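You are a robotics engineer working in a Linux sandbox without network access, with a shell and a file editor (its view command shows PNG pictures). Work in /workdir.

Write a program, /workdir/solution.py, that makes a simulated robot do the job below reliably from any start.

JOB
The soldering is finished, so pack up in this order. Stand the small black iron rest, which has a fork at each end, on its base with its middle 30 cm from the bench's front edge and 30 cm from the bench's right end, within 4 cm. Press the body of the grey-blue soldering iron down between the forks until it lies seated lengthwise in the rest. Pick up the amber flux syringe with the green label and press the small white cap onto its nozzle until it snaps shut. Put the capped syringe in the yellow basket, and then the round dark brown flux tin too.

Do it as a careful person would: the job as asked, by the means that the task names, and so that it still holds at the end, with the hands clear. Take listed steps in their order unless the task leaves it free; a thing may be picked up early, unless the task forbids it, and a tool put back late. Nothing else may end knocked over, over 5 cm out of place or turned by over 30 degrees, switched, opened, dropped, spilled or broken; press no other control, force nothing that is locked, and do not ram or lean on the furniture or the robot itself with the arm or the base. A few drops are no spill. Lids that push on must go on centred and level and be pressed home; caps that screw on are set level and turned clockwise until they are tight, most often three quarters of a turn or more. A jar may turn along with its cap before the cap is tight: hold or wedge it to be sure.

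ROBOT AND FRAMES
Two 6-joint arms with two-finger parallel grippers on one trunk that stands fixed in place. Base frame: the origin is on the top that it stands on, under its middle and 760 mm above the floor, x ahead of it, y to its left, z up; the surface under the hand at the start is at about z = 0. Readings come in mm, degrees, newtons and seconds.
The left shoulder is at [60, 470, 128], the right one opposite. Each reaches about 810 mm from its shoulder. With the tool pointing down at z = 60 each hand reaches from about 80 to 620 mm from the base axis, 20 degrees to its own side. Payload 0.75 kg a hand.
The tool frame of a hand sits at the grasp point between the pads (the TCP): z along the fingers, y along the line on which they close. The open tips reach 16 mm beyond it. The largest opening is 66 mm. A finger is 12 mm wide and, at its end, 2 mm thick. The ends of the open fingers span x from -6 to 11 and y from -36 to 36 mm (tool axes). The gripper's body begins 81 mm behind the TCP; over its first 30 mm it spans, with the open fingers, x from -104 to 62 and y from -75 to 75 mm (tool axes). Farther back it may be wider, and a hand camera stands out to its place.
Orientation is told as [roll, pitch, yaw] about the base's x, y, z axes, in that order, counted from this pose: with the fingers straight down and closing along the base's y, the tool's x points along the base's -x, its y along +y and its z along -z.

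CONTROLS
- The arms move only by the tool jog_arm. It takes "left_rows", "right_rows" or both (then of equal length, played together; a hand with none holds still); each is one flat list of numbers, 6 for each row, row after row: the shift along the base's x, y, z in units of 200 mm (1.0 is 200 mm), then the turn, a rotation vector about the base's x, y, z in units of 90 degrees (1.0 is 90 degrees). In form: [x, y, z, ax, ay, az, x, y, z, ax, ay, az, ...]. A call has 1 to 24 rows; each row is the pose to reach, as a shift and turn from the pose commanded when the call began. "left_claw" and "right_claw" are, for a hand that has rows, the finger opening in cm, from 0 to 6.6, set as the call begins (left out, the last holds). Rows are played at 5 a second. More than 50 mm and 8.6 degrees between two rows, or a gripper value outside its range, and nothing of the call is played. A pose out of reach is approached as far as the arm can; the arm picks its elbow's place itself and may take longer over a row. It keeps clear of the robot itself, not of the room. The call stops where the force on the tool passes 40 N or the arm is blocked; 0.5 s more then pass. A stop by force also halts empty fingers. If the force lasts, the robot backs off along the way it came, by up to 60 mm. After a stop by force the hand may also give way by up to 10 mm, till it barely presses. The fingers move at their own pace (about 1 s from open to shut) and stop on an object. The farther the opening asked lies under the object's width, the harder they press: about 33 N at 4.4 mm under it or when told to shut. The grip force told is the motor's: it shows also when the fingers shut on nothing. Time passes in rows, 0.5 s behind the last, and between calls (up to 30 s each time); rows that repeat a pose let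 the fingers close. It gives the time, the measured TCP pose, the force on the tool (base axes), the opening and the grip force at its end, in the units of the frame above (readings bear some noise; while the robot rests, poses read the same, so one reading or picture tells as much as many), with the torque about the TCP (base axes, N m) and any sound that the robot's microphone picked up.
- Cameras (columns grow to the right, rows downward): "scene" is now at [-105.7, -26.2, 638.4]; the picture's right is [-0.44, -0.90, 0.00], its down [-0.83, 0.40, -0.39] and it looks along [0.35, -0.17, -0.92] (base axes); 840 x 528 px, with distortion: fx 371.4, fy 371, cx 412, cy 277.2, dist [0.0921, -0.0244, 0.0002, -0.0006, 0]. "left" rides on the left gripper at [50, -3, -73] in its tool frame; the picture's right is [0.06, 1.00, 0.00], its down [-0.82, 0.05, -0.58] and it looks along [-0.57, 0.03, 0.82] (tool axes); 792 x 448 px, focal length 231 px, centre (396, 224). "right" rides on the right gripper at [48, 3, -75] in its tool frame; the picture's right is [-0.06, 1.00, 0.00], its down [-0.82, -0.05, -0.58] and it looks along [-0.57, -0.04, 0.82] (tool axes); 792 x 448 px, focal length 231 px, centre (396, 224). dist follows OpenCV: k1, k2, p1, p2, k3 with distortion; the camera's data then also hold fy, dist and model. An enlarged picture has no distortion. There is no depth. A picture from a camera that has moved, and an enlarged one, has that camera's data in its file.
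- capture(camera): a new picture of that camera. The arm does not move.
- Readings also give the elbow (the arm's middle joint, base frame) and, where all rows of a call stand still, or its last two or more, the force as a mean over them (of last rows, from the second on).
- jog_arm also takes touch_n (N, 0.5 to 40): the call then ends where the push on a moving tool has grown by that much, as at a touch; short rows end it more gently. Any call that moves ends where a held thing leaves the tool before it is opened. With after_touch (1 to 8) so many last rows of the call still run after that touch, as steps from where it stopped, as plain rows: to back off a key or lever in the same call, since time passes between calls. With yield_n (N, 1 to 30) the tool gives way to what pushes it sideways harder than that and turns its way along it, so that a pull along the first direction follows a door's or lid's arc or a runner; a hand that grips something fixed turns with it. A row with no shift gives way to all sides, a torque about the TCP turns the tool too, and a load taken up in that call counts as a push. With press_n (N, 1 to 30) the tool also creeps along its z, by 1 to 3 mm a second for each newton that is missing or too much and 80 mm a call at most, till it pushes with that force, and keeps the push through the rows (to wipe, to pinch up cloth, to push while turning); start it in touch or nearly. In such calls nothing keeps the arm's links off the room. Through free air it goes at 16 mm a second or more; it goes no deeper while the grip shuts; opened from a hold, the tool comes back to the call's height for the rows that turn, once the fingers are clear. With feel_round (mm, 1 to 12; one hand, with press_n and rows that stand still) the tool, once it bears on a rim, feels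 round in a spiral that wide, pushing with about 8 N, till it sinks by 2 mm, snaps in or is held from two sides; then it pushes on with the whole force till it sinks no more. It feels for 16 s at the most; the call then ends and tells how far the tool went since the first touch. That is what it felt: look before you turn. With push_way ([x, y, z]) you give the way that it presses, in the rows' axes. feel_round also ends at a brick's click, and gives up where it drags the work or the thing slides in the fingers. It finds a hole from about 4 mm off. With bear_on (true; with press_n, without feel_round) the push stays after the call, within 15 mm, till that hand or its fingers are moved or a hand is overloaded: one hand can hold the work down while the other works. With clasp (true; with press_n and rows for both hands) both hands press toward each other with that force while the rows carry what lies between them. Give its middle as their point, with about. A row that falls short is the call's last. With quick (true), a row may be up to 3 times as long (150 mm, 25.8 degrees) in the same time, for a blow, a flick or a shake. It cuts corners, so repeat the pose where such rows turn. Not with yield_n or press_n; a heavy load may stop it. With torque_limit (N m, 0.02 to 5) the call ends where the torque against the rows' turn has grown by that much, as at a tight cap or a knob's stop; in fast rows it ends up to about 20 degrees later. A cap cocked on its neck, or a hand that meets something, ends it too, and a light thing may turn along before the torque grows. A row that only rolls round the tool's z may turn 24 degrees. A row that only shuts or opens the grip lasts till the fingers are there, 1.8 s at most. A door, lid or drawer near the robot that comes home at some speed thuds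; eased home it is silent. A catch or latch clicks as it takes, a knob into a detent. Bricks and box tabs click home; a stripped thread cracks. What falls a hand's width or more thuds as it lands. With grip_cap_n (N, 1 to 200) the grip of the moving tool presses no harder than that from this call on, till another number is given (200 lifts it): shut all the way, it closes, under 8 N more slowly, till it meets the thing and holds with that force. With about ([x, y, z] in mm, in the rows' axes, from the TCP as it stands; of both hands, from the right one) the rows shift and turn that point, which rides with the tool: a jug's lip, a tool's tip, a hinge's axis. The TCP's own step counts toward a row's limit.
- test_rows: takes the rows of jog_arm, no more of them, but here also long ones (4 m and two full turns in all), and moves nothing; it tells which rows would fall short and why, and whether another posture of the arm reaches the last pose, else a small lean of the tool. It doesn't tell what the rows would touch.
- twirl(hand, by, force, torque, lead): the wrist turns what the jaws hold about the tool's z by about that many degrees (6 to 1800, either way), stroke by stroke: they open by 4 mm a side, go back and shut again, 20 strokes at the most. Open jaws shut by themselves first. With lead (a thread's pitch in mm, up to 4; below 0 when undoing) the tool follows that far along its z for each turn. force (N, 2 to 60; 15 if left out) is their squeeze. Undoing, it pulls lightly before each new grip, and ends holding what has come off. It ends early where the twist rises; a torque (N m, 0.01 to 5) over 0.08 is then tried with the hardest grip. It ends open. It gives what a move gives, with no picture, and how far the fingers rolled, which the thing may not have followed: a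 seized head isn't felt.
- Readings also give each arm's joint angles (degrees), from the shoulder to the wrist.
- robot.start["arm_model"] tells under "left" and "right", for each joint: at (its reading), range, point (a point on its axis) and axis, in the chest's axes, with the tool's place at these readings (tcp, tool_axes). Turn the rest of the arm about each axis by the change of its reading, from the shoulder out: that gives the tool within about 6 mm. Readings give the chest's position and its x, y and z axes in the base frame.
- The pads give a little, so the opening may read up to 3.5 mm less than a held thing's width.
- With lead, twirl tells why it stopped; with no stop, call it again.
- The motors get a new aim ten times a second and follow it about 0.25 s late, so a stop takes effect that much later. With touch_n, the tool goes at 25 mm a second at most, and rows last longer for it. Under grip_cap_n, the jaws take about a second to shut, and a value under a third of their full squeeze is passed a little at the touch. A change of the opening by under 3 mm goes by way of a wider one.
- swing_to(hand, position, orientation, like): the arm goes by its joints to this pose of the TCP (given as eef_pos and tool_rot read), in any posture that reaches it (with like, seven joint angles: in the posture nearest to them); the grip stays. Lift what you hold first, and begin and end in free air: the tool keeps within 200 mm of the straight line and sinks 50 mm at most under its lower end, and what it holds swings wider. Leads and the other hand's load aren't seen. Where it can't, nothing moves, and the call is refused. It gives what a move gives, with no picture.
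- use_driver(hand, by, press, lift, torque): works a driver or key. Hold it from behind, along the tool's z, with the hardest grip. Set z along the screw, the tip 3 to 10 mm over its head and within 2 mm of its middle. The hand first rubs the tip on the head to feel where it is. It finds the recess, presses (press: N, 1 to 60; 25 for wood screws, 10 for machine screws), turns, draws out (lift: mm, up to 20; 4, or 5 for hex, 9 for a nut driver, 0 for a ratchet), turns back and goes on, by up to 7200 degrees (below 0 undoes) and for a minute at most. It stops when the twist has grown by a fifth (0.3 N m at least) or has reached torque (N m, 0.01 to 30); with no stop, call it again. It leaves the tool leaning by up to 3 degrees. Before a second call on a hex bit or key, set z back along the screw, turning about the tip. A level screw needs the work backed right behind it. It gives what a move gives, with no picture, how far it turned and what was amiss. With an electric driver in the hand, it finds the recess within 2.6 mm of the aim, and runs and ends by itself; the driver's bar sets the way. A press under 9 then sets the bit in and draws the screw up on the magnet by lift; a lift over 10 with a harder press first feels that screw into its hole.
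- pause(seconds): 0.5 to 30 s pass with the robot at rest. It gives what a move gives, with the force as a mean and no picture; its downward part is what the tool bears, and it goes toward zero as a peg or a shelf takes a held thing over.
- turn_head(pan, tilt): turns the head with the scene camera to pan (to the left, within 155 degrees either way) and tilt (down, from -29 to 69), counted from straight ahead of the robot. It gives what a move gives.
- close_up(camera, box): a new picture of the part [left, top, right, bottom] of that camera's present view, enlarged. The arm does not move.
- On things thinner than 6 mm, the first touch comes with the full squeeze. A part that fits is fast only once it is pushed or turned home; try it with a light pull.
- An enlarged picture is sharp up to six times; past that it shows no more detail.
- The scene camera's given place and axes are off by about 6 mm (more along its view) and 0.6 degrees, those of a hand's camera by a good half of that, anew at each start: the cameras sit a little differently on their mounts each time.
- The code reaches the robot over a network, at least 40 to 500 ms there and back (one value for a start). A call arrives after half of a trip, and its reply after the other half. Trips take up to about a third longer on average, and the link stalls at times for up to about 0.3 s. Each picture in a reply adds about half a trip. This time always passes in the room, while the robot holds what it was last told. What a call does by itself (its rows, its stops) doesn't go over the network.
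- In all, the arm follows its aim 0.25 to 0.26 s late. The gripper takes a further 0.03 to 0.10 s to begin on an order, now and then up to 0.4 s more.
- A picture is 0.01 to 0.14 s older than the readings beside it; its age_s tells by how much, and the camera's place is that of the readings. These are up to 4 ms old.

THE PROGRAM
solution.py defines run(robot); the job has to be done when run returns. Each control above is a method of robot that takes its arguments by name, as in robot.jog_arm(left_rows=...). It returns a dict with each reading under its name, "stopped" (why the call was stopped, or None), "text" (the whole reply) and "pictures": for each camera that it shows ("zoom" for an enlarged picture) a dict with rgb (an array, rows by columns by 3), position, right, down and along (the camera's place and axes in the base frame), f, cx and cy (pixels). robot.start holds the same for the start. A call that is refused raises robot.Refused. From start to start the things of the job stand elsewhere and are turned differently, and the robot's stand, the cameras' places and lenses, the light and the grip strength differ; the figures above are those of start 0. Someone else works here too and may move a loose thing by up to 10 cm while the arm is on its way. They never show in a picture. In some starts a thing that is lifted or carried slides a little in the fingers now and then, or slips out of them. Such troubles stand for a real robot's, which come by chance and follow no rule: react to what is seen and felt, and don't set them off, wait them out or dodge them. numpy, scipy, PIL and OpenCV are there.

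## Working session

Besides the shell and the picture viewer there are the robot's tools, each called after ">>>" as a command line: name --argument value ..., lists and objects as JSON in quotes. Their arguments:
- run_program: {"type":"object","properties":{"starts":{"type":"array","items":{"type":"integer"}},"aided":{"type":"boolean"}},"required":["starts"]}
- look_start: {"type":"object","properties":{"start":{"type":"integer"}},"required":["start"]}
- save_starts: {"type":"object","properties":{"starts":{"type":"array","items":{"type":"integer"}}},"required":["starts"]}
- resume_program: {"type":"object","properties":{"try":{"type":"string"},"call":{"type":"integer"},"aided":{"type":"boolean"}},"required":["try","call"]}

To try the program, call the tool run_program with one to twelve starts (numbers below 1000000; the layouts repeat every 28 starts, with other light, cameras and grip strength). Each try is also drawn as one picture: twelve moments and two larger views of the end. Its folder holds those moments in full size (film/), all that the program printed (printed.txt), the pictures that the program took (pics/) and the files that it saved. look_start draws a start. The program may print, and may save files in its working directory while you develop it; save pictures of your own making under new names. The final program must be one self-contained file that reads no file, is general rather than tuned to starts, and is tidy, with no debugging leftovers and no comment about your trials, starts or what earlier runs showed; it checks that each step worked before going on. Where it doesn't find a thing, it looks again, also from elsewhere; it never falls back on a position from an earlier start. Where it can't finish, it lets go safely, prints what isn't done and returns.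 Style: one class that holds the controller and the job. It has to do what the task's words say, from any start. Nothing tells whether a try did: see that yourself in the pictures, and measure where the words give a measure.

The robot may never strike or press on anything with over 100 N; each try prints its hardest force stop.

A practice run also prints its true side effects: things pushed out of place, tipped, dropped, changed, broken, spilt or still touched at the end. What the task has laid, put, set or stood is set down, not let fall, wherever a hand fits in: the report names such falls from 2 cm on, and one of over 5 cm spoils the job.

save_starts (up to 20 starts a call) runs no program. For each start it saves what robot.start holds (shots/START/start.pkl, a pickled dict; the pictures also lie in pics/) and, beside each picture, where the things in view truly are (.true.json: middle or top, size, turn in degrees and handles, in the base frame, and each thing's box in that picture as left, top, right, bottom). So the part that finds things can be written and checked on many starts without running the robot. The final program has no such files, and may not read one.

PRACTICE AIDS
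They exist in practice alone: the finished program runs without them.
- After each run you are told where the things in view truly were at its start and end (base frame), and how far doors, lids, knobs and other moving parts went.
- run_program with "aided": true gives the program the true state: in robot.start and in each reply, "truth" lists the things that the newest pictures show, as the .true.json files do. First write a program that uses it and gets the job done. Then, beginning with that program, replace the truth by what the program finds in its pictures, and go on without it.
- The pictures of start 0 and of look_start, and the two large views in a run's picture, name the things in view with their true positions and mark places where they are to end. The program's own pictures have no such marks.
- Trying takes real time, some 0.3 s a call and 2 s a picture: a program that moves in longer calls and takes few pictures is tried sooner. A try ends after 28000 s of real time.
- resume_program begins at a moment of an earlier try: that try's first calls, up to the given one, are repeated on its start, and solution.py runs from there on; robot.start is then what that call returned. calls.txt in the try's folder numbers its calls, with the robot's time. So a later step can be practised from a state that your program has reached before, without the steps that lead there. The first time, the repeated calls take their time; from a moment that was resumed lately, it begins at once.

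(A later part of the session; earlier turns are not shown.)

>>> run_program --starts '[188,189,190,191,192,193,194,195,196,197,198,199]'

```text
start 188: the program ran to its end; ended at 627 s after 273 calls; force stops 0; side effects: none; picture: runs/046_start188/film.png
truly, at the start (base frame, mm): soldering iron rest middle [260.0, -164.0, 14.0], turned 89.0 degrees; repair bench top [244.0, 67.0, 0.0], turned -90.0 degrees; cordless soldering iron middle [-29.0, -330.0, 9.0], turned 162.0 degrees; iron rest top [260.0, -158.0, 18.0], turned 89.0 degrees; flux syringe middle [71.0, -216.0, 9.0], turned -81.0 degrees; yellow basket middle [225.0, 70.0, 47.0], turned -90.0 degrees; burnt flux tin middle [-46.0, -128.0, 5.0], turned 50.0 degrees; yellow tester screwdriver middle [358.0, 421.0, 9.0], turned 40.0 degrees; blue rear housing middle [376.0, 540.0, 10.0], turned 48.0 degrees; black SIM tray middle [411.0, 430.0, 3.0], turned 118.0 degrees; green precision screwdriver middle [425.0, 371.0, 10.0], turned -6.0 degrees; yellow precision screwdriver middle [421.0, 415.0, 10.0], turned -156.0 degrees; black and silver mid-frame middle [450.0, 519.0, 5.0], turned -26.0 degrees; thin grey flex strip middle [420.0, 350.0, 3.0], turned -16.0 degrees; charger power button middle [377.0, -332.0, 25.0], slid to -0.0 (shut 0.0, open 2.0); power bank button middle [314.0, -445.0, 19.0], slid to -0.0 (shut 0.0, open 2.0)
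truly, at the end (base frame, mm): soldering iron rest middle [189.0, -272.0, 14.0], turned 118.0 degrees; repair bench top [244.0, 67.0, 0.0], turned -90.0 degrees; cordless soldering iron middle [182.0, -264.0, 27.0], turned 118.0 degrees; iron rest top [186.0, -267.0, 18.0], turned 118.0 degrees; flux syringe middle [219.0, 123.0, 34.0], turned 147.0 degrees; yellow basket middle [225.0, 70.0, 47.0], turned -90.0 degrees; burnt flux tin middle [230.0, 90.0, 29.0], turned 164.0 degrees; soldering iron power button middle [214.0, -324.0, 36.0], slid to -0.0 (shut 0.0, open 2.0); charging board middle [230.0, -420.0, 3.0], turned -90.0 degrees; yellow tester screwdriver middle [358.0, 421.0, 9.0], turned 40.0 degrees; power bank button middle [314.0, -445.0, 19.0], slid to -0.0 (shut 0.0, open 2.0); red opened phone middle [210.0, 250.0, 4.0], turned 0.0 degrees; charger power button middle [377.0, -332.0, 25.0], slid to -0.0 (shut 0.0, open 2.0); long tweezers middle [244.0, 146.0, 98.0], turned -92.0 degrees; green precision screwdriver middle [425.0, 371.0, 10.0], turned -6.0 degrees; syringe cap middle [184.0, 146.0, 60.0], turned 50.0 degrees
truly, parts that move: charger power button slides from 0 (shut) to 2 (open) mm: -0 at the start, -0 to -0 on the way, -0 at the end; power bank button slides from 0 (shut) to 2 (open) mm: -0 at the start, -0 to -0 on the way, -0 at the end; soldering iron power button slides from 0 (shut) to 2 (open) mm: -0 at the start, -0 to -0 on the way, -0 at the end; hot plate dial turns from -50 (shut) to 50 (open) degrees: -50 at the start, -50 to -50 on the way, -50 at the end; charger lid turns from 0 (shut) to 105 (open) degrees: -0 at the start, -0 to -0 on the way, -0 at the end; left phone screw turns from 0 (shut) to 1080 (open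) degrees: 1080 at the start, 1080 to 1080 on the way, 1080 at the end
Looking again, because the right arm was stopped in row 8 (right hand): the held thing left the tool; the commanded pose is now the measured one

start 189: the program ran to its end; ended at 537 s after 258 calls; force stops 0; side effects: none; picture: runs/046_start189/film.png
truly, at the start (base frame, mm): soldering iron rest middle [317.0, -93.0, 14.0], turned 63.0 degrees; cordless soldering iron middle [0.0, -248.0, 9.0], turned -122.0 degrees; iron rest top [320.0, -88.0, 18.0], turned 63.0 degrees; flux syringe middle [121.0, -166.0, 9.0], turned -81.0 degrees; yellow basket middle [275.0, 120.0, 47.0], turned -90.0 degrees; burnt flux tin middle [37.0, 106.0, 5.0], turned -52.0 degrees; yellow tester screwdriver middle [408.0, 471.0, 9.0], turned 40.0 degrees; power bank button middle [364.0, -395.0, 19.0], slid to -0.0 (shut 0.0, open 2.0); green precision screwdriver middle [475.0, 421.0, 10.0], turned -6.0 degrees; charging board middle [280.0, -370.0, 3.0], turned -90.0 degrees; yellow precision screwdriver middle [471.0, 465.0, 10.0], turned -156.0 degrees; black SIM tray middle [461.0, 480.0, 3.0], turned 118.0 degrees; thin grey flex strip middle [470.0, 400.0, 3.0], turned -16.0 degrees; blue rear housing middle [426.0, 590.0, 10.0], turned 48.0 degrees; charger power button middle [427.0, -282.0, 25.0], slid to -0.0 (shut 0.0, open 2.0); silver SIM tray middle [512.0, 437.0, 3.0], turned -134.0 degrees
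truly, at the end (base frame, mm): soldering iron rest middle [233.0, -221.0, 14.0], turned 62.0 degrees; repair bench top [294.0, 117.0, 0.0], turned -90.0 degrees; cordless soldering iron middle [236.0, -215.0, 27.0], turned 62.0 degrees; iron rest top [236.0, -216.0, 18.0], turned 62.0 degrees; flux syringe middle [272.0, 149.0, 15.0], turned 147.0 degrees; yellow basket middle [275.0, 120.0, 47.0], turned -90.0 degrees; burnt flux tin middle [256.0, 185.0, 20.0], turned -39.0 degrees; soldering iron power button middle [204.0, -274.0, 36.0], slid to -0.0 (shut 0.0, open 2.0); charging board middle [280.0, -370.0, 3.0], turned -90.0 degrees; red opened phone middle [260.0, 300.0, 4.0], turned 0.0 degrees; long tweezers middle [294.0, 196.0, 98.0], turned -92.0 degrees; power bank button middle [364.0, -395.0, 19.0], slid to -0.0 (shut 0.0, open 2.0); yellow tester screwdriver middle [408.0, 471.0, 9.0], turned 40.0 degrees; dark rubber block middle [277.0, 115.0, 101.0], turned -87.0 degrees; blue pry tool middle [247.0, 146.0, 9.0], turned -94.0 degrees; charger power button middle [427.0, -282.0, 25.0], slid to -0.0 (shut 0.0, open 2.0)
truly, parts that move: power bank button slides from 0 (shut) to 2 (open) mm: -0 at the start, -0 to -0 on the way, -0 at the end; charger power button slides from 0 (shut) to 2 (open) mm: -0 at the start, -0 to -0 on the way, -0 at the end; soldering iron power button slides from 0 (shut) to 2 (open) mm: -0 at the start, -0 to -0 on the way, -0 at the end; hot plate dial turns from -50 (shut) to 50 (open) degrees: -50 at the start, -50 to -50 on the way, -50 at the end; charger lid turns from 0 (shut) to 105 (open) degrees: -0 at the start, -0 to -0 on the way, -0 at the end; hot plate power button slides from 0 (shut) to 2 (open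) mm: -0 at the start, -0 to -0 on the way, -0 at the end
Looking again, because the rest is not where it was

start 190: the program ran to its end; ended at 503 s after 230 calls; force stops 0; side effects: none; picture: runs/046_start190/film.png
truly, at the start (base frame, mm): soldering iron rest middle [359.0, -136.0, 14.0], turned 21.0 degrees; repair bench top [294.0, 118.0, 0.0], turned -90.0 degrees; cordless soldering iron middle [5.0, -213.0, 9.0], turned 118.0 degrees; iron rest top [365.0, -134.0, 18.0], turned 21.0 degrees; flux syringe middle [121.0, -166.0, 9.0], turned -81.0 degrees; yellow basket middle [274.0, 120.0, 47.0], turned -90.0 degrees; burnt flux tin middle [96.0, 23.0, 5.0], turned -73.0 degrees; power bank button middle [364.0, -395.0, 19.0], slid to -0.0 (shut 0.0, open 2.0); charging board middle [280.0, -370.0, 3.0], turned -90.0 degrees; charger power button middle [427.0, -282.0, 25.0], slid to -0.0 (shut 0.0, open 2.0); yellow tester screwdriver middle [408.0, 471.0, 9.0], turned 40.0 degrees; wireless power bank middle [445.0, -370.0, 9.0], turned -90.0 degrees; charger lid middle [487.0, -249.0, 33.0], turned to -0.0 degrees (shut 0.0, open 105.0); green precision screwdriver middle [475.0, 421.0, 10.0], turned -6.0 degrees; black SIM tray middle [461.0, 480.0, 3.0], turned 118.0 degrees; blue rear housing middle [426.0, 590.0, 10.0], turned 48.0 degrees
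truly, at the end (base frame, mm): soldering iron rest middle [234.0, -220.0, 14.0], turned 21.0 degrees; repair bench top [294.0, 118.0, 0.0], turned -90.0 degrees; cordless soldering iron middle [241.0, -217.0, 27.0], turned 21.0 degrees; iron rest top [240.0, -218.0, 18.0], turned 21.0 degrees; flux syringe middle [270.0, 139.0, 36.0], turned -163.0 degrees; yellow basket middle [275.0, 120.0, 47.0], turned -90.0 degrees; burnt flux tin middle [279.0, 182.0, 8.0], turned -143.0 degrees; red opened phone middle [260.0, 300.0, 4.0], turned 0.0 degrees; charging board middle [280.0, -370.0, 3.0], turned -90.0 degrees; long tweezers middle [294.0, 196.0, 98.0], turned -92.0 degrees; soldering iron power button middle [178.0, -242.0, 36.0], slid to -0.0 (shut 0.0, open 2.0); yellow tester screwdriver middle [408.0, 471.0, 9.0], turned 40.0 degrees; dark rubber block middle [276.0, 115.0, 101.0], turned -87.0 degrees; syringe cap middle [232.0, 126.0, 65.0], turned 108.0 degrees; blue pry tool middle [251.0, 144.0, 9.0], turned -84.0 degrees; charger power button middle [427.0, -282.0, 25.0], slid to -0.0 (shut 0.0, open 2.0)
truly, parts that move: power bank button slides from 0 (shut) to 2 (open) mm: -0 at the start, -0 to -0 on the way, -0 at the end; charger power button slides from 0 (shut) to 2 (open) mm: -0 at the start, -0 to -0 on the way, -0 at the end; charger lid turns from 0 (shut) to 105 (open) degrees: -0 at the start, -0 to -0 on the way, -0 at the end; left phone screw turns from 0 (shut) to 1080 (open) degrees: 1080 at the start, 1080 to 1080 on the way, 1080 at the end; soldering iron power button slides from 0 (shut) to 2 (open) mm: -0 at the start, -0 to -0 on the way, -0 at the end; hot plate dial turns from -50 (shut) to 50 (open) degrees: -50 at the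 start, -50 to -50 on the way, -50 at the end; hot plate power button slides from 0 (shut) to 2 (open) mm: -0 at the start, -0 to -0 on the way, -0 at the end

start 191: the program ran to its end; ended at 564 s after 271 calls; force stops 0; side effects: none; picture: runs/046_start191/film.png
truly, at the start (base frame, mm): soldering iron rest middle [308.0, -159.0, 14.0], turned 115.0 degrees; cordless soldering iron middle [66.0, -293.0, 9.0], turned 0.0 degrees; iron rest top [305.0, -154.0, 18.0], turned 115.0 degrees; flux syringe middle [121.0, -216.0, 9.0], turned -81.0 degrees; yellow basket middle [274.0, 70.0, 47.0], turned -90.0 degrees; burnt flux tin middle [18.0, -113.0, 5.0], turned -63.0 degrees; power bank button middle [364.0, -445.0, 19.0], slid to -0.0 (shut 0.0, open 2.0); yellow tester screwdriver middle [408.0, 421.0, 9.0], turned 40.0 degrees; blue rear housing middle [426.0, 540.0, 10.0], turned 48.0 degrees; wireless power bank middle [445.0, -420.0, 9.0], turned -90.0 degrees; black SIM tray middle [461.0, 430.0, 3.0], turned 118.0 degrees; yellow precision screwdriver middle [471.0, 415.0, 10.0], turned -156.0 degrees; charger power button middle [427.0, -332.0, 25.0], slid to -0.0 (shut 0.0, open 2.0); green precision screwdriver middle [475.0, 371.0, 10.0], turned -6.0 degrees; black and silver mid-frame middle [499.0, 519.0, 5.0], turned -26.0 degrees; charging board middle [280.0, -420.0, 3.0], turned -90.0 degrees
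truly, at the end (base frame, mm): soldering iron rest middle [236.0, -271.0, 14.0], turned 130.0 degrees; repair bench top [294.0, 68.0, 0.0], turned -90.0 degrees; cordless soldering iron middle [234.0, -269.0, 27.0], turned 131.0 degrees; iron rest top [232.0, -267.0, 18.0], turned 130.0 degrees; flux syringe middle [270.0, 100.0, 36.0], turned -166.0 degrees; yellow basket middle [275.0, 70.0, 47.0], turned -90.0 degrees; burnt flux tin middle [283.0, 135.0, 30.0], turned 47.0 degrees; soldering iron power button middle [278.0, -321.0, 36.0], slid to -0.0 (shut 0.0, open 2.0); charging board middle [280.0, -420.0, 3.0], turned -90.0 degrees; red opened phone middle [260.0, 250.0, 4.0], turned 0.0 degrees; power bank button middle [364.0, -445.0, 19.0], slid to -0.0 (shut 0.0, open 2.0); yellow tester screwdriver middle [408.0, 421.0, 9.0], turned 40.0 degrees; long tweezers middle [294.0, 146.0, 98.0], turned -92.0 degrees; charger power button middle [427.0, -332.0, 25.0], slid to -0.0 (shut 0.0, open 2.0); green precision screwdriver middle [475.0, 371.0, 10.0], turned -6.0 degrees; wireless power bank middle [445.0, -420.0, 9.0], turned -90.0 degrees
truly, parts that move: power bank button slides from 0 (shut) to 2 (open) mm: -0 at the start, -0 to -0 on the way, -0 at the end; charger power button slides from 0 (shut) to 2 (open) mm: -0 at the start, -0 to -0 on the way, -0 at the end; soldering iron power button slides from 0 (shut) to 2 (open) mm: -0 at the start, -0 to -0 on the way, -0 at the end; hot plate dial turns from -50 (shut) to 50 (open) degrees: -50 at the start, -50 to -50 on the way, -50 at the end; charger lid turns from 0 (shut) to 105 (open) degrees: -0 at the start, -0 to -0 on the way, -0 at the end; hot plate power button slides from 0 (shut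) to 2 (open) mm: -0 at the start, -0 to -0 on the way, -0 at the end
Looking again, because the rest is not where it was

start 192: the program ran to its end; ended at 658 s after 264 calls; force stops 0; side effects: none; picture: runs/046_start192/film.png
truly, at the start (base frame, mm): soldering iron rest middle [317.0, -252.0, 14.0], turned -52.0 degrees; repair bench top [294.0, 67.0, 0.0], turned -90.0 degrees; cordless soldering iron middle [-4.0, -288.0, 9.0], turned 88.0 degrees; iron rest top [321.0, -257.0, 18.0], turned -52.0 degrees; flux syringe middle [121.0, -216.0, 9.0], turned -81.0 degrees; yellow basket middle [275.0, 70.0, 47.0], turned -90.0 degrees; burnt flux tin middle [88.0, -126.0, 5.0], turned -166.0 degrees; yellow tester screwdriver middle [408.0, 421.0, 9.0], turned 40.0 degrees; blue rear housing middle [426.0, 540.0, 10.0], turned 48.0 degrees; black SIM tray middle [461.0, 430.0, 3.0], turned 118.0 degrees; charging board middle [280.0, -420.0, 3.0], turned -90.0 degrees; green precision screwdriver middle [475.0, 371.0, 10.0], turned -6.0 degrees; power bank button middle [364.0, -445.0, 19.0], slid to -0.0 (shut 0.0, open 2.0); charger power button middle [427.0, -332.0, 25.0], slid to -0.0 (shut 0.0, open 2.0); yellow precision screwdriver middle [471.0, 415.0, 10.0], turned -156.0 degrees; black and silver mid-frame middle [500.0, 519.0, 5.0], turned -26.0 degrees
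truly, at the end (base frame, mm): soldering iron rest middle [237.0, -271.0, 14.0], turned -52.0 degrees; repair bench top [294.0, 67.0, 0.0], turned -90.0 degrees; cordless soldering iron middle [241.0, -278.0, 27.0], turned -52.0 degrees; iron rest top [241.0, -276.0, 18.0], turned -52.0 degrees; flux syringe middle [266.0, 112.0, 19.0], turned -176.0 degrees; yellow basket middle [270.0, 70.0, 47.0], turned -87.0 degrees; burnt flux tin middle [276.0, 148.0, 41.0], turned -157.0 degrees; charging board middle [280.0, -420.0, 3.0], turned -90.0 degrees; soldering iron power button middle [199.0, -225.0, 36.0], slid to -0.0 (shut 0.0, open 2.0); red opened phone middle [260.0, 250.0, 4.0], turned 0.0 degrees; power bank button middle [364.0, -445.0, 19.0], slid to -0.0 (shut 0.0, open 2.0); yellow tester screwdriver middle [408.0, 421.0, 9.0], turned 40.0 degrees; long tweezers middle [285.0, 143.0, 98.0], turned -89.0 degrees; charger power button middle [427.0, -332.0, 25.0], slid to -0.0 (shut 0.0, open 2.0); syringe cap middle [236.0, 150.0, 27.0], turned -140.0 degrees; wireless power bank middle [445.0, -420.0, 9.0], turned -90.0 degrees
truly, parts that move: power bank button slides from 0 (shut) to 2 (open) mm: -0 at the start, -0 to -0 on the way, -0 at the end; charger power button slides from 0 (shut) to 2 (open) mm: -0 at the start, -0 to -0 on the way, -0 at the end; soldering iron power button slides from 0 (shut) to 2 (open) mm: -0 at the start, -0 to -0 on the way, -0 at the end; hot plate dial turns from -50 (shut) to 50 (open) degrees: -50 at the start, -50 to -50 on the way, -50 at the end; charger lid turns from 0 (shut) to 105 (open) degrees: -0 at the start, -0 to -0 on the way, -0 at the end; hot plate power button slides from 0 (shut) to 2 (open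) mm: -0 at the start, -0 to -0 on the way, -0 at the end

start 193: the program ran to its end; ended at 523 s after 237 calls; force stops 0; side effects: none; picture: runs/046_start193/film.png
truly, at the start (base frame, mm): soldering iron rest middle [321.0, -150.0, 14.0], turned 33.0 degrees; repair bench top [294.0, 117.0, 0.0], turned -90.0 degrees; cordless soldering iron middle [58.0, -254.0, 9.0], turned 180.0 degrees; iron rest top [326.0, -147.0, 18.0], turned 33.0 degrees; flux syringe middle [121.0, -166.0, 9.0], turned -81.0 degrees; yellow basket middle [275.0, 120.0, 47.0], turned -90.0 degrees; burnt flux tin middle [121.0, 60.0, 5.0], turned 36.0 degrees; power bank button middle [364.0, -395.0, 19.0], slid to -0.0 (shut 0.0, open 2.0); yellow tester screwdriver middle [408.0, 471.0, 9.0], turned 40.0 degrees; charging board middle [280.0, -370.0, 3.0], turned -90.0 degrees; wireless power bank middle [445.0, -370.0, 9.0], turned -90.0 degrees; green precision screwdriver middle [475.0, 421.0, 10.0], turned -6.0 degrees; charger power button middle [427.0, -282.0, 25.0], slid to -0.0 (shut 0.0, open 2.0); black SIM tray middle [461.0, 480.0, 3.0], turned 118.0 degrees; blue rear housing middle [426.0, 590.0, 10.0], turned 48.0 degrees; long tweezers middle [294.0, 196.0, 98.0], turned -92.0 degrees
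truly, at the end (base frame, mm): soldering iron rest middle [238.0, -222.0, 14.0], turned 33.0 degrees; repair bench top [294.0, 117.0, 0.0], turned -90.0 degrees; cordless soldering iron middle [247.0, -217.0, 27.0], turned 33.0 degrees; iron rest top [243.0, -219.0, 18.0], turned 33.0 degrees; flux syringe middle [270.0, 144.0, 36.0], turned -165.0 degrees; yellow basket middle [275.0, 120.0, 47.0], turned -90.0 degrees; burnt flux tin middle [278.0, 184.0, 8.0], turned -122.0 degrees; soldering iron power button middle [190.0, -254.0, 36.0], slid to -0.0 (shut 0.0, open 2.0); red opened phone middle [260.0, 300.0, 4.0], turned 0.0 degrees; charging board middle [280.0, -370.0, 3.0], turned -90.0 degrees; long tweezers middle [294.0, 196.0, 98.0], turned -92.0 degrees; yellow tester screwdriver middle [408.0, 471.0, 9.0], turned 40.0 degrees; syringe cap middle [232.0, 133.0, 66.0], turned -75.0 degrees; dark rubber block middle [276.0, 116.0, 101.0], turned -87.0 degrees; blue pry tool middle [250.0, 143.0, 9.0], turned -85.0 degrees; charger power button middle [427.0, -282.0, 25.0], slid to -0.0 (shut 0.0, open 2.0)
truly, parts that move: power bank button slides from 0 (shut) to 2 (open) mm: -0 at the start, -0 to -0 on the way, -0 at the end; charger power button slides from 0 (shut) to 2 (open) mm: -0 at the start, -0 to -0 on the way, -0 at the end; soldering iron power button slides from 0 (shut) to 2 (open) mm: -0 at the start, -0 to -0 on the way, -0 at the end; hot plate dial turns from -50 (shut) to 50 (open) degrees: -50 at the start, -50 to -50 on the way, -50 at the end; charger lid turns from 0 (shut) to 105 (open) degrees: -0 at the start, -0 to -0 on the way, -0 at the end; hot plate power button slides from 0 (shut) to 2 (open) mm: -0 at the start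, -0 to -0 on the way, -0 at the end; left phone screw turns from 0 (shut) to 1080 (open) degrees: 1080 at the start, 1080 to 1080 on the way, 1080 at the end

start 194: the program ran to its end; ended at 686 s after 260 calls; force stops 0; side effects: none; picture: runs/046_start194/film.png
truly, at the start (base frame, mm): soldering iron rest middle [251.0, -124.0, 14.0], turned -89.0 degrees; cordless soldering iron middle [16.0, -226.0, 9.0], turned 95.0 degrees; iron rest top [251.0, -130.0, 18.0], turned -89.0 degrees; flux syringe middle [71.0, -216.0, 9.0], turned -81.0 degrees; yellow basket middle [224.0, 70.0, 47.0], turned -90.0 degrees; burnt flux tin middle [-64.0, -93.0, 5.0], turned -68.0 degrees; power bank button middle [314.0, -445.0, 19.0], slid to -0.0 (shut 0.0, open 2.0); yellow precision screwdriver middle [421.0, 415.0, 10.0], turned -156.0 degrees; black SIM tray middle [411.0, 430.0, 3.0], turned 118.0 degrees; blue rear housing middle [376.0, 540.0, 10.0], turned 48.0 degrees; black and silver mid-frame middle [449.0, 519.0, 5.0], turned -26.0 degrees; yellow tester screwdriver middle [358.0, 421.0, 9.0], turned 40.0 degrees; green precision screwdriver middle [425.0, 371.0, 10.0], turned -6.0 degrees; charging board middle [230.0, -420.0, 3.0], turned -90.0 degrees; charger power button middle [377.0, -332.0, 25.0], slid to -0.0 (shut 0.0, open 2.0); blue repair mat middle [449.0, 424.0, 5.0], turned -90.0 degrees
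truly, at the end (base frame, mm): soldering iron rest middle [188.0, -269.0, 14.0], turned -88.0 degrees; repair bench top [244.0, 68.0, 0.0], turned -90.0 degrees; cordless soldering iron middle [187.0, -278.0, 27.0], turned -89.0 degrees; iron rest top [188.0, -275.0, 18.0], turned -88.0 degrees; flux syringe middle [218.0, 98.0, 36.0], turned -169.0 degrees; yellow basket middle [223.0, 70.0, 47.0], turned -89.0 degrees; burnt flux tin middle [232.0, 133.0, 29.0], turned 179.0 degrees; charging board middle [230.0, -420.0, 3.0], turned -90.0 degrees; yellow tester screwdriver middle [358.0, 421.0, 9.0], turned 40.0 degrees; power bank button middle [314.0, -445.0, 19.0], slid to -0.0 (shut 0.0, open 2.0); red opened phone middle [210.0, 250.0, 4.0], turned 0.0 degrees; soldering iron power button middle [185.0, -211.0, 36.0], slid to -0.0 (shut 0.0, open 2.0); charger power button middle [377.0, -332.0, 25.0], slid to -0.0 (shut 0.0, open 2.0); long tweezers middle [242.0, 146.0, 98.0], turned -91.0 degrees; green precision screwdriver middle [425.0, 371.0, 10.0], turned -6.0 degrees; wireless power bank middle [395.0, -420.0, 9.0], turned -90.0 degrees
truly, parts that move: power bank button slides from 0 (shut) to 2 (open) mm: -0 at the start, -0 to -0 on the way, -0 at the end; charger power button slides from 0 (shut) to 2 (open) mm: -0 at the start, -0 to -0 on the way, -0 at the end; soldering iron power button slides from 0 (shut) to 2 (open) mm: -0 at the start, -0 to -0 on the way, -0 at the end; hot plate dial turns from -50 (shut) to 50 (open) degrees: -50 at the start, -50 to -50 on the way, -50 at the end; hot plate power button slides from 0 (shut) to 2 (open) mm: -0 at the start, -0 to -0 on the way, -0 at the end; charger lid turns from 0 (shut) to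 105 (open) degrees: -0 at the start, -0 to -0 on the way, -0 at the end
Looking again, because the tin is not where it was

start 195: the program ran to its end; ended at 511 s after 225 calls; force stops 0; side effects: none; picture: runs/046_start195/film.png
truly, at the start (base frame, mm): soldering iron rest middle [311.0, -137.0, 14.0], turned -74.0 degrees; repair bench top [294.0, 118.0, 0.0], turned -90.0 degrees; cordless soldering iron middle [24.0, -286.0, 9.0], turned -84.0 degrees; iron rest top [313.0, -143.0, 18.0], turned -74.0 degrees; flux syringe middle [121.0, -166.0, 9.0], turned -81.0 degrees; yellow basket middle [274.0, 120.0, 47.0], turned -90.0 degrees; burnt flux tin middle [147.0, -69.0, 5.0], turned -67.0 degrees; yellow tester screwdriver middle [408.0, 471.0, 9.0], turned 40.0 degrees; green precision screwdriver middle [475.0, 421.0, 10.0], turned -6.0 degrees; blue rear housing middle [426.0, 590.0, 10.0], turned 48.0 degrees; black SIM tray middle [461.0, 480.0, 3.0], turned 118.0 degrees; long tweezers middle [294.0, 196.0, 98.0], turned -92.0 degrees; yellow precision screwdriver middle [471.0, 465.0, 10.0], turned -156.0 degrees; red opened phone middle [260.0, 300.0, 4.0], turned 0.0 degrees; thin grey flex strip middle [470.0, 400.0, 3.0], turned -16.0 degrees; charging board middle [280.0, -370.0, 3.0], turned -90.0 degrees
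truly, at the end (base frame, mm): soldering iron rest middle [236.0, -221.0, 14.0], turned -74.0 degrees; repair bench top [294.0, 118.0, 0.0], turned -90.0 degrees; cordless soldering iron middle [238.0, -230.0, 27.0], turned -74.0 degrees; iron rest top [238.0, -226.0, 18.0], turned -74.0 degrees; flux syringe middle [271.0, 147.0, 20.0], turned -174.0 degrees; yellow basket middle [274.0, 120.0, 47.0], turned -90.0 degrees; burnt flux tin middle [271.0, 173.0, 38.0], turned -147.0 degrees; charging board middle [280.0, -370.0, 3.0], turned -90.0 degrees; red opened phone middle [260.0, 300.0, 4.0], turned 0.0 degrees; long tweezers middle [294.0, 196.0, 98.0], turned -92.0 degrees; power bank button middle [364.0, -395.0, 19.0], slid to -0.0 (shut 0.0, open 2.0); soldering iron power button middle [219.0, -165.0, 36.0], slid to -0.0 (shut 0.0, open 2.0); yellow tester screwdriver middle [408.0, 471.0, 9.0], turned 40.0 degrees; dark rubber block middle [276.0, 115.0, 101.0], turned -87.0 degrees; blue pry tool middle [255.0, 144.0, 9.0], turned -90.0 degrees; charger power button middle [427.0, -282.0, 25.0], slid to -0.0 (shut 0.0, open 2.0)
truly, parts that move: power bank button slides from 0 (shut) to 2 (open) mm: -0 at the start, -0 to -0 on the way, -0 at the end; left phone screw turns from 0 (shut) to 1080 (open) degrees: 1080 at the start, 1080 to 1080 on the way, 1080 at the end; soldering iron power button slides from 0 (shut) to 2 (open) mm: -0 at the start, -0 to -0 on the way, -0 at the end; hot plate dial turns from -50 (shut) to 50 (open) degrees: -50 at the start, -50 to -50 on the way, -50 at the end; hot plate power button slides from 0 (shut) to 2 (open) mm: -0 at the start, -0 to -0 on the way, -0 at the end; charger power button slides from 0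 (shut) to 2 (open) mm: -0 at the start, -0 to -0 on the way, -0 at the end; charger lid turns from 0 (shut) to 105 (open) degrees: -0 at the start, -0 to -0 on the way, -0 at the end

start 196: the program ran to its end; ended at 482 s after 226 calls; force stops 0; side effects: none; picture: runs/046_start196/film.png
truly, at the start (base frame, mm): soldering iron rest middle [365.0, -118.0, 14.0], turned 167.0 degrees; repair bench top [294.0, 117.0, 0.0], turned -90.0 degrees; cordless soldering iron middle [32.0, -224.0, 9.0], turned 97.0 degrees; iron rest top [359.0, -117.0, 18.0], turned 167.0 degrees; flux syringe middle [121.0, -166.0, 9.0], turned -81.0 degrees; yellow basket middle [275.0, 120.0, 47.0], turned -90.0 degrees; burnt flux tin middle [115.0, 11.0, 5.0], turned -12.0 degrees; yellow tester screwdriver middle [408.0, 471.0, 9.0], turned 40.0 degrees; green precision screwdriver middle [475.0, 421.0, 10.0], turned -6.0 degrees; power bank button middle [364.0, -395.0, 19.0], slid to -0.0 (shut 0.0, open 2.0); black SIM tray middle [461.0, 480.0, 3.0], turned 118.0 degrees; blue rear housing middle [426.0, 590.0, 10.0], turned 48.0 degrees; yellow precision screwdriver middle [471.0, 465.0, 10.0], turned -156.0 degrees; long tweezers middle [294.0, 196.0, 98.0], turned -92.0 degrees; red opened phone middle [260.0, 300.0, 4.0], turned 0.0 degrees; charging board middle [280.0, -370.0, 3.0], turned -90.0 degrees
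truly, at the end (base frame, mm): soldering iron rest middle [237.0, -222.0, 14.0], turned 137.0 degrees; repair bench top [294.0, 117.0, 0.0], turned -90.0 degrees; cordless soldering iron middle [233.0, -223.0, 25.0], turned 138.0 degrees; iron rest top [232.0, -218.0, 18.0], turned 137.0 degrees; flux syringe middle [270.0, 140.0, 37.0], turned -180.0 degrees; yellow basket middle [275.0, 120.0, 47.0], turned -90.0 degrees; burnt flux tin middle [279.0, 181.0, 8.0], turned 173.0 degrees; soldering iron power button middle [284.0, -267.0, 36.0], slid to -0.0 (shut 0.0, open 2.0); red opened phone middle [260.0, 300.0, 4.0], turned 0.0 degrees; charging board middle [280.0, -370.0, 3.0], turned -90.0 degrees; long tweezers middle [294.0, 196.0, 98.0], turned -92.0 degrees; syringe cap middle [231.0, 140.0, 67.0], turned -90.0 degrees; yellow tester screwdriver middle [408.0, 471.0, 9.0], turned 40.0 degrees; dark rubber block middle [276.0, 116.0, 101.0], turned -87.0 degrees; blue pry tool middle [251.0, 144.0, 9.0], turned -84.0 degrees; charger power button middle [427.0, -282.0, 25.0], slid to -0.0 (shut 0.0, open 2.0)
truly, parts that move: power bank button slides from 0 (shut) to 2 (open) mm: -0 at the start, -0 to -0 on the way, -0 at the end; charger power button slides from 0 (shut) to 2 (open) mm: -0 at the start, -0 to -0 on the way, -0 at the end; left phone screw turns from 0 (shut) to 1080 (open) degrees: 1080 at the start, 1080 to 1080 on the way, 1080 at the end; soldering iron power button slides from 0 (shut) to 2 (open) mm: -0 at the start, -0 to -0 on the way, -0 at the end; hot plate dial turns from -50 (shut) to 50 (open) degrees: -50 at the start, -50 to -50 on the way, -50 at the end; hot plate power button slides from 0 (shut) to 2 (open) mm: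 -0 at the start, -0 to -0 on the way, -0 at the end; charger lid turns from 0 (shut) to 105 (open) degrees: -0 at the start, -0 to -0 on the way, -0 at the end

start 197: the program ran to its end; ended at 532 s after 223 calls; force stops 0; side effects: none; picture: runs/046_start197/film.png
truly, at the start (base frame, mm): soldering iron rest middle [346.0, -103.0, 14.0], turned -140.0 degrees; cordless soldering iron middle [81.0, -290.0, 9.0], turned -41.0 degrees; iron rest top [341.0, -107.0, 18.0], turned -140.0 degrees; flux syringe middle [121.0, -166.0, 9.0], turned -81.0 degrees; yellow basket middle [275.0, 120.0, 47.0], turned -90.0 degrees; burnt flux tin middle [188.0, -50.0, 5.0], turned 168.0 degrees; power bank button middle [364.0, -395.0, 19.0], slid to -0.0 (shut 0.0, open 2.0); yellow tester screwdriver middle [408.0, 471.0, 9.0], turned 40.0 degrees; green precision screwdriver middle [475.0, 421.0, 10.0], turned -6.0 degrees; yellow precision screwdriver middle [471.0, 465.0, 10.0], turned -156.0 degrees; black SIM tray middle [461.0, 480.0, 3.0], turned 118.0 degrees; wireless power bank middle [445.0, -370.0, 9.0], turned -90.0 degrees; charger power button middle [427.0, -282.0, 25.0], slid to -0.0 (shut 0.0, open 2.0); thin grey flex strip middle [470.0, 400.0, 3.0], turned -16.0 degrees; blue rear housing middle [426.0, 590.0, 10.0], turned 48.0 degrees; charging board middle [280.0, -370.0, 3.0], turned -90.0 degrees
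truly, at the end (base frame, mm): soldering iron rest middle [236.0, -222.0, 14.0], turned -140.0 degrees; repair bench top [294.0, 117.0, 0.0], turned -90.0 degrees; cordless soldering iron middle [229.0, -230.0, 27.0], turned -140.0 degrees; iron rest top [231.0, -226.0, 18.0], turned -140.0 degrees; flux syringe middle [269.0, 142.0, 36.0], turned -165.0 degrees; yellow basket middle [274.0, 120.0, 47.0], turned -90.0 degrees; burnt flux tin middle [281.0, 188.0, 29.0], turned 8.0 degrees; charging board middle [280.0, -370.0, 3.0], turned -90.0 degrees; red opened phone middle [260.0, 300.0, 4.0], turned 0.0 degrees; long tweezers middle [293.0, 196.0, 98.0], turned -92.0 degrees; soldering iron power button middle [281.0, -187.0, 36.0], slid to -0.0 (shut 0.0, open 2.0); yellow tester screwdriver middle [408.0, 471.0, 9.0], turned 40.0 degrees; syringe cap middle [232.0, 131.0, 66.0], turned 137.0 degrees; dark rubber block middle [276.0, 115.0, 101.0], turned -87.0 degrees; charger power button middle [427.0, -282.0, 25.0], slid to -0.0 (shut 0.0, open 2.0); blue pry tool middle [253.0, 143.0, 9.0], turned -88.0 degrees
truly, parts that move: power bank button slides from 0 (shut) to 2 (open) mm: -0 at the start, -0 to -0 on the way, -0 at the end; charger power button slides from 0 (shut) to 2 (open) mm: -0 at the start, -0 to -0 on the way, -0 at the end; soldering iron power button slides from 0 (shut) to 2 (open) mm: -0 at the start, -0 to -0 on the way, -0 at the end; hot plate dial turns from -50 (shut) to 50 (open) degrees: -50 at the start, -50 to -50 on the way, -50 at the end; charger lid turns from 0 (shut) to 105 (open) degrees: -0 at the start, -0 to -0 on the way, -0 at the end; hot plate power button slides from 0 (shut) to 2 (open) mm: -0 at the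 start, -0 to -0 on the way, -0 at the end

start 198: the program ran to its end; ended at 598 s after 254 calls; force stops 0; side effects: none; picture: runs/046_start198/film.png
truly, at the start (base frame, mm): soldering iron rest middle [300.0, -201.0, 14.0], turned 133.0 degrees; cordless soldering iron middle [62.0, -323.0, 9.0], turned 166.0 degrees; iron rest top [296.0, -197.0, 18.0], turned 133.0 degrees; flux syringe middle [121.0, -216.0, 9.0], turned -81.0 degrees; yellow basket middle [275.0, 70.0, 47.0], turned -90.0 degrees; burnt flux tin middle [4.0, -117.0, 5.0], turned 170.0 degrees; power bank button middle [364.0, -445.0, 19.0], slid to -0.0 (shut 0.0, open 2.0); charger power button middle [427.0, -332.0, 25.0], slid to -0.0 (shut 0.0, open 2.0); yellow tester screwdriver middle [408.0, 421.0, 9.0], turned 40.0 degrees; blue rear housing middle [426.0, 540.0, 10.0], turned 48.0 degrees; wireless power bank middle [445.0, -420.0, 9.0], turned -90.0 degrees; black SIM tray middle [461.0, 430.0, 3.0], turned 118.0 degrees; yellow precision screwdriver middle [471.0, 415.0, 10.0], turned -156.0 degrees; green precision screwdriver middle [475.0, 371.0, 10.0], turned -6.0 degrees; black and silver mid-frame middle [500.0, 519.0, 5.0], turned -26.0 degrees; charger lid middle [486.0, -299.0, 33.0], turned to -0.0 degrees (shut 0.0, open 105.0)
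truly, at the end (base frame, mm): soldering iron rest middle [234.0, -271.0, 14.0], turned 132.0 degrees; repair bench top [294.0, 67.0, 0.0], turned -90.0 degrees; cordless soldering iron middle [228.0, -262.0, 27.0], turned 132.0 degrees; iron rest top [230.0, -267.0, 18.0], turned 132.0 degrees; flux syringe middle [270.0, 97.0, 36.0], turned -165.0 degrees; yellow basket middle [275.0, 70.0, 47.0], turned -90.0 degrees; burnt flux tin middle [285.0, 134.0, 30.0], turned -1.0 degrees; soldering iron power button middle [273.0, -312.0, 36.0], slid to -0.0 (shut 0.0, open 2.0); charging board middle [280.0, -420.0, 3.0], turned -90.0 degrees; red opened phone middle [260.0, 250.0, 4.0], turned 0.0 degrees; power bank button middle [364.0, -445.0, 19.0], slid to -0.0 (shut 0.0, open 2.0); yellow tester screwdriver middle [408.0, 421.0, 9.0], turned 40.0 degrees; long tweezers middle [294.0, 146.0, 98.0], turned -92.0 degrees; charger power button middle [427.0, -332.0, 25.0], slid to -0.0 (shut 0.0, open 2.0); wireless power bank middle [445.0, -420.0, 9.0], turned -90.0 degrees; green precision screwdriver middle [475.0, 371.0, 10.0], turned -6.0 degrees
truly, parts that move: power bank button slides from 0 (shut) to 2 (open) mm: -0 at the start, -0 to -0 on the way, -0 at the end; charger power button slides from 0 (shut) to 2 (open) mm: -0 at the start, -0 to -0 on the way, -0 at the end; charger lid turns from 0 (shut) to 105 (open) degrees: -0 at the start, -0 to -0 on the way, -0 at the end; soldering iron power button slides from 0 (shut) to 2 (open) mm: -0 at the start, -0 to -0 on the way, -0 at the end; hot plate dial turns from -50 (shut) to 50 (open) degrees: -50 at the start, -50 to -50 on the way, -50 at the end; hot plate power button slides from 0 (shut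) to 2 (open) mm: -0 at the start, -0 to -0 on the way, -0 at the end

start 199: the program ran to its end; ended at 516 s after 228 calls; force stops 0; side effects: none; picture: runs/046_start199/film.png
truly, at the start (base frame, mm): soldering iron rest middle [317.0, -145.0, 14.0], turned -31.0 degrees; cordless soldering iron middle [26.0, -193.0, 9.0], turned 94.0 degrees; iron rest top [322.0, -148.0, 18.0], turned -31.0 degrees; flux syringe middle [121.0, -166.0, 9.0], turned -81.0 degrees; yellow basket middle [275.0, 120.0, 47.0], turned -90.0 degrees; burnt flux tin middle [113.0, -42.0, 5.0], turned -107.0 degrees; power bank button middle [364.0, -395.0, 19.0], slid to -0.0 (shut 0.0, open 2.0); yellow tester screwdriver middle [408.0, 471.0, 9.0], turned 40.0 degrees; green precision screwdriver middle [475.0, 421.0, 10.0], turned -6.0 degrees; yellow precision screwdriver middle [471.0, 465.0, 10.0], turned -156.0 degrees; black SIM tray middle [461.0, 480.0, 3.0], turned 118.0 degrees; charging board middle [280.0, -370.0, 3.0], turned -90.0 degrees; thin grey flex strip middle [470.0, 400.0, 3.0], turned -16.0 degrees; blue rear housing middle [426.0, 590.0, 10.0], turned 48.0 degrees; silver SIM tray middle [512.0, 437.0, 3.0], turned -134.0 degrees; volume key middle [517.0, 508.0, 3.0], turned 86.0 degrees
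truly, at the end (base frame, mm): soldering iron rest middle [237.0, -222.0, 14.0], turned -46.0 degrees; repair bench top [294.0, 117.0, 0.0], turned -90.0 degrees; cordless soldering iron middle [244.0, -229.0, 27.0], turned -47.0 degrees; iron rest top [241.0, -227.0, 18.0], turned -46.0 degrees; flux syringe middle [269.0, 152.0, 37.0], turned -173.0 degrees; yellow basket middle [274.0, 120.0, 47.0], turned -90.0 degrees; burnt flux tin middle [276.0, 188.0, 29.0], turned 15.0 degrees; red opened phone middle [260.0, 300.0, 4.0], turned 0.0 degrees; charging board middle [280.0, -370.0, 3.0], turned -90.0 degrees; long tweezers middle [293.0, 196.0, 98.0], turned -92.0 degrees; power bank button middle [364.0, -395.0, 19.0], slid to -0.0 (shut 0.0, open 2.0); soldering iron power button middle [197.0, -180.0, 36.0], slid to -0.0 (shut 0.0, open 2.0); syringe cap middle [231.0, 145.0, 67.0], turned -81.0 degrees; yellow tester screwdriver middle [408.0, 471.0, 9.0], turned 40.0 degrees; dark rubber block middle [275.0, 116.0, 101.0], turned -86.0 degrees; blue pry tool middle [254.0, 144.0, 9.0], turned -84.0 degrees
truly, parts that move: power bank button slides from 0 (shut) to 2 (open) mm: -0 at the start, -0 to -0 on the way, -0 at the end; charger power button slides from 0 (shut) to 2 (open) mm: -0 at the start, -0 to -0 on the way, -0 at the end; soldering iron power button slides from 0 (shut) to 2 (open) mm: -0 at the start, -0 to -0 on the way, -0 at the end; hot plate dial turns from -50 (shut) to 50 (open) degrees: -50 at the start, -50 to -50 on the way, -50 at the end; hot plate power button slides from 0 (shut) to 2 (open) mm: -0 at the start, -0 to -0 on the way, -0 at the end; charger lid turns from 0 (shut) to 105 (open) degrees: -0 at the start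, -0 to -0 on the way, -0 at the end
```

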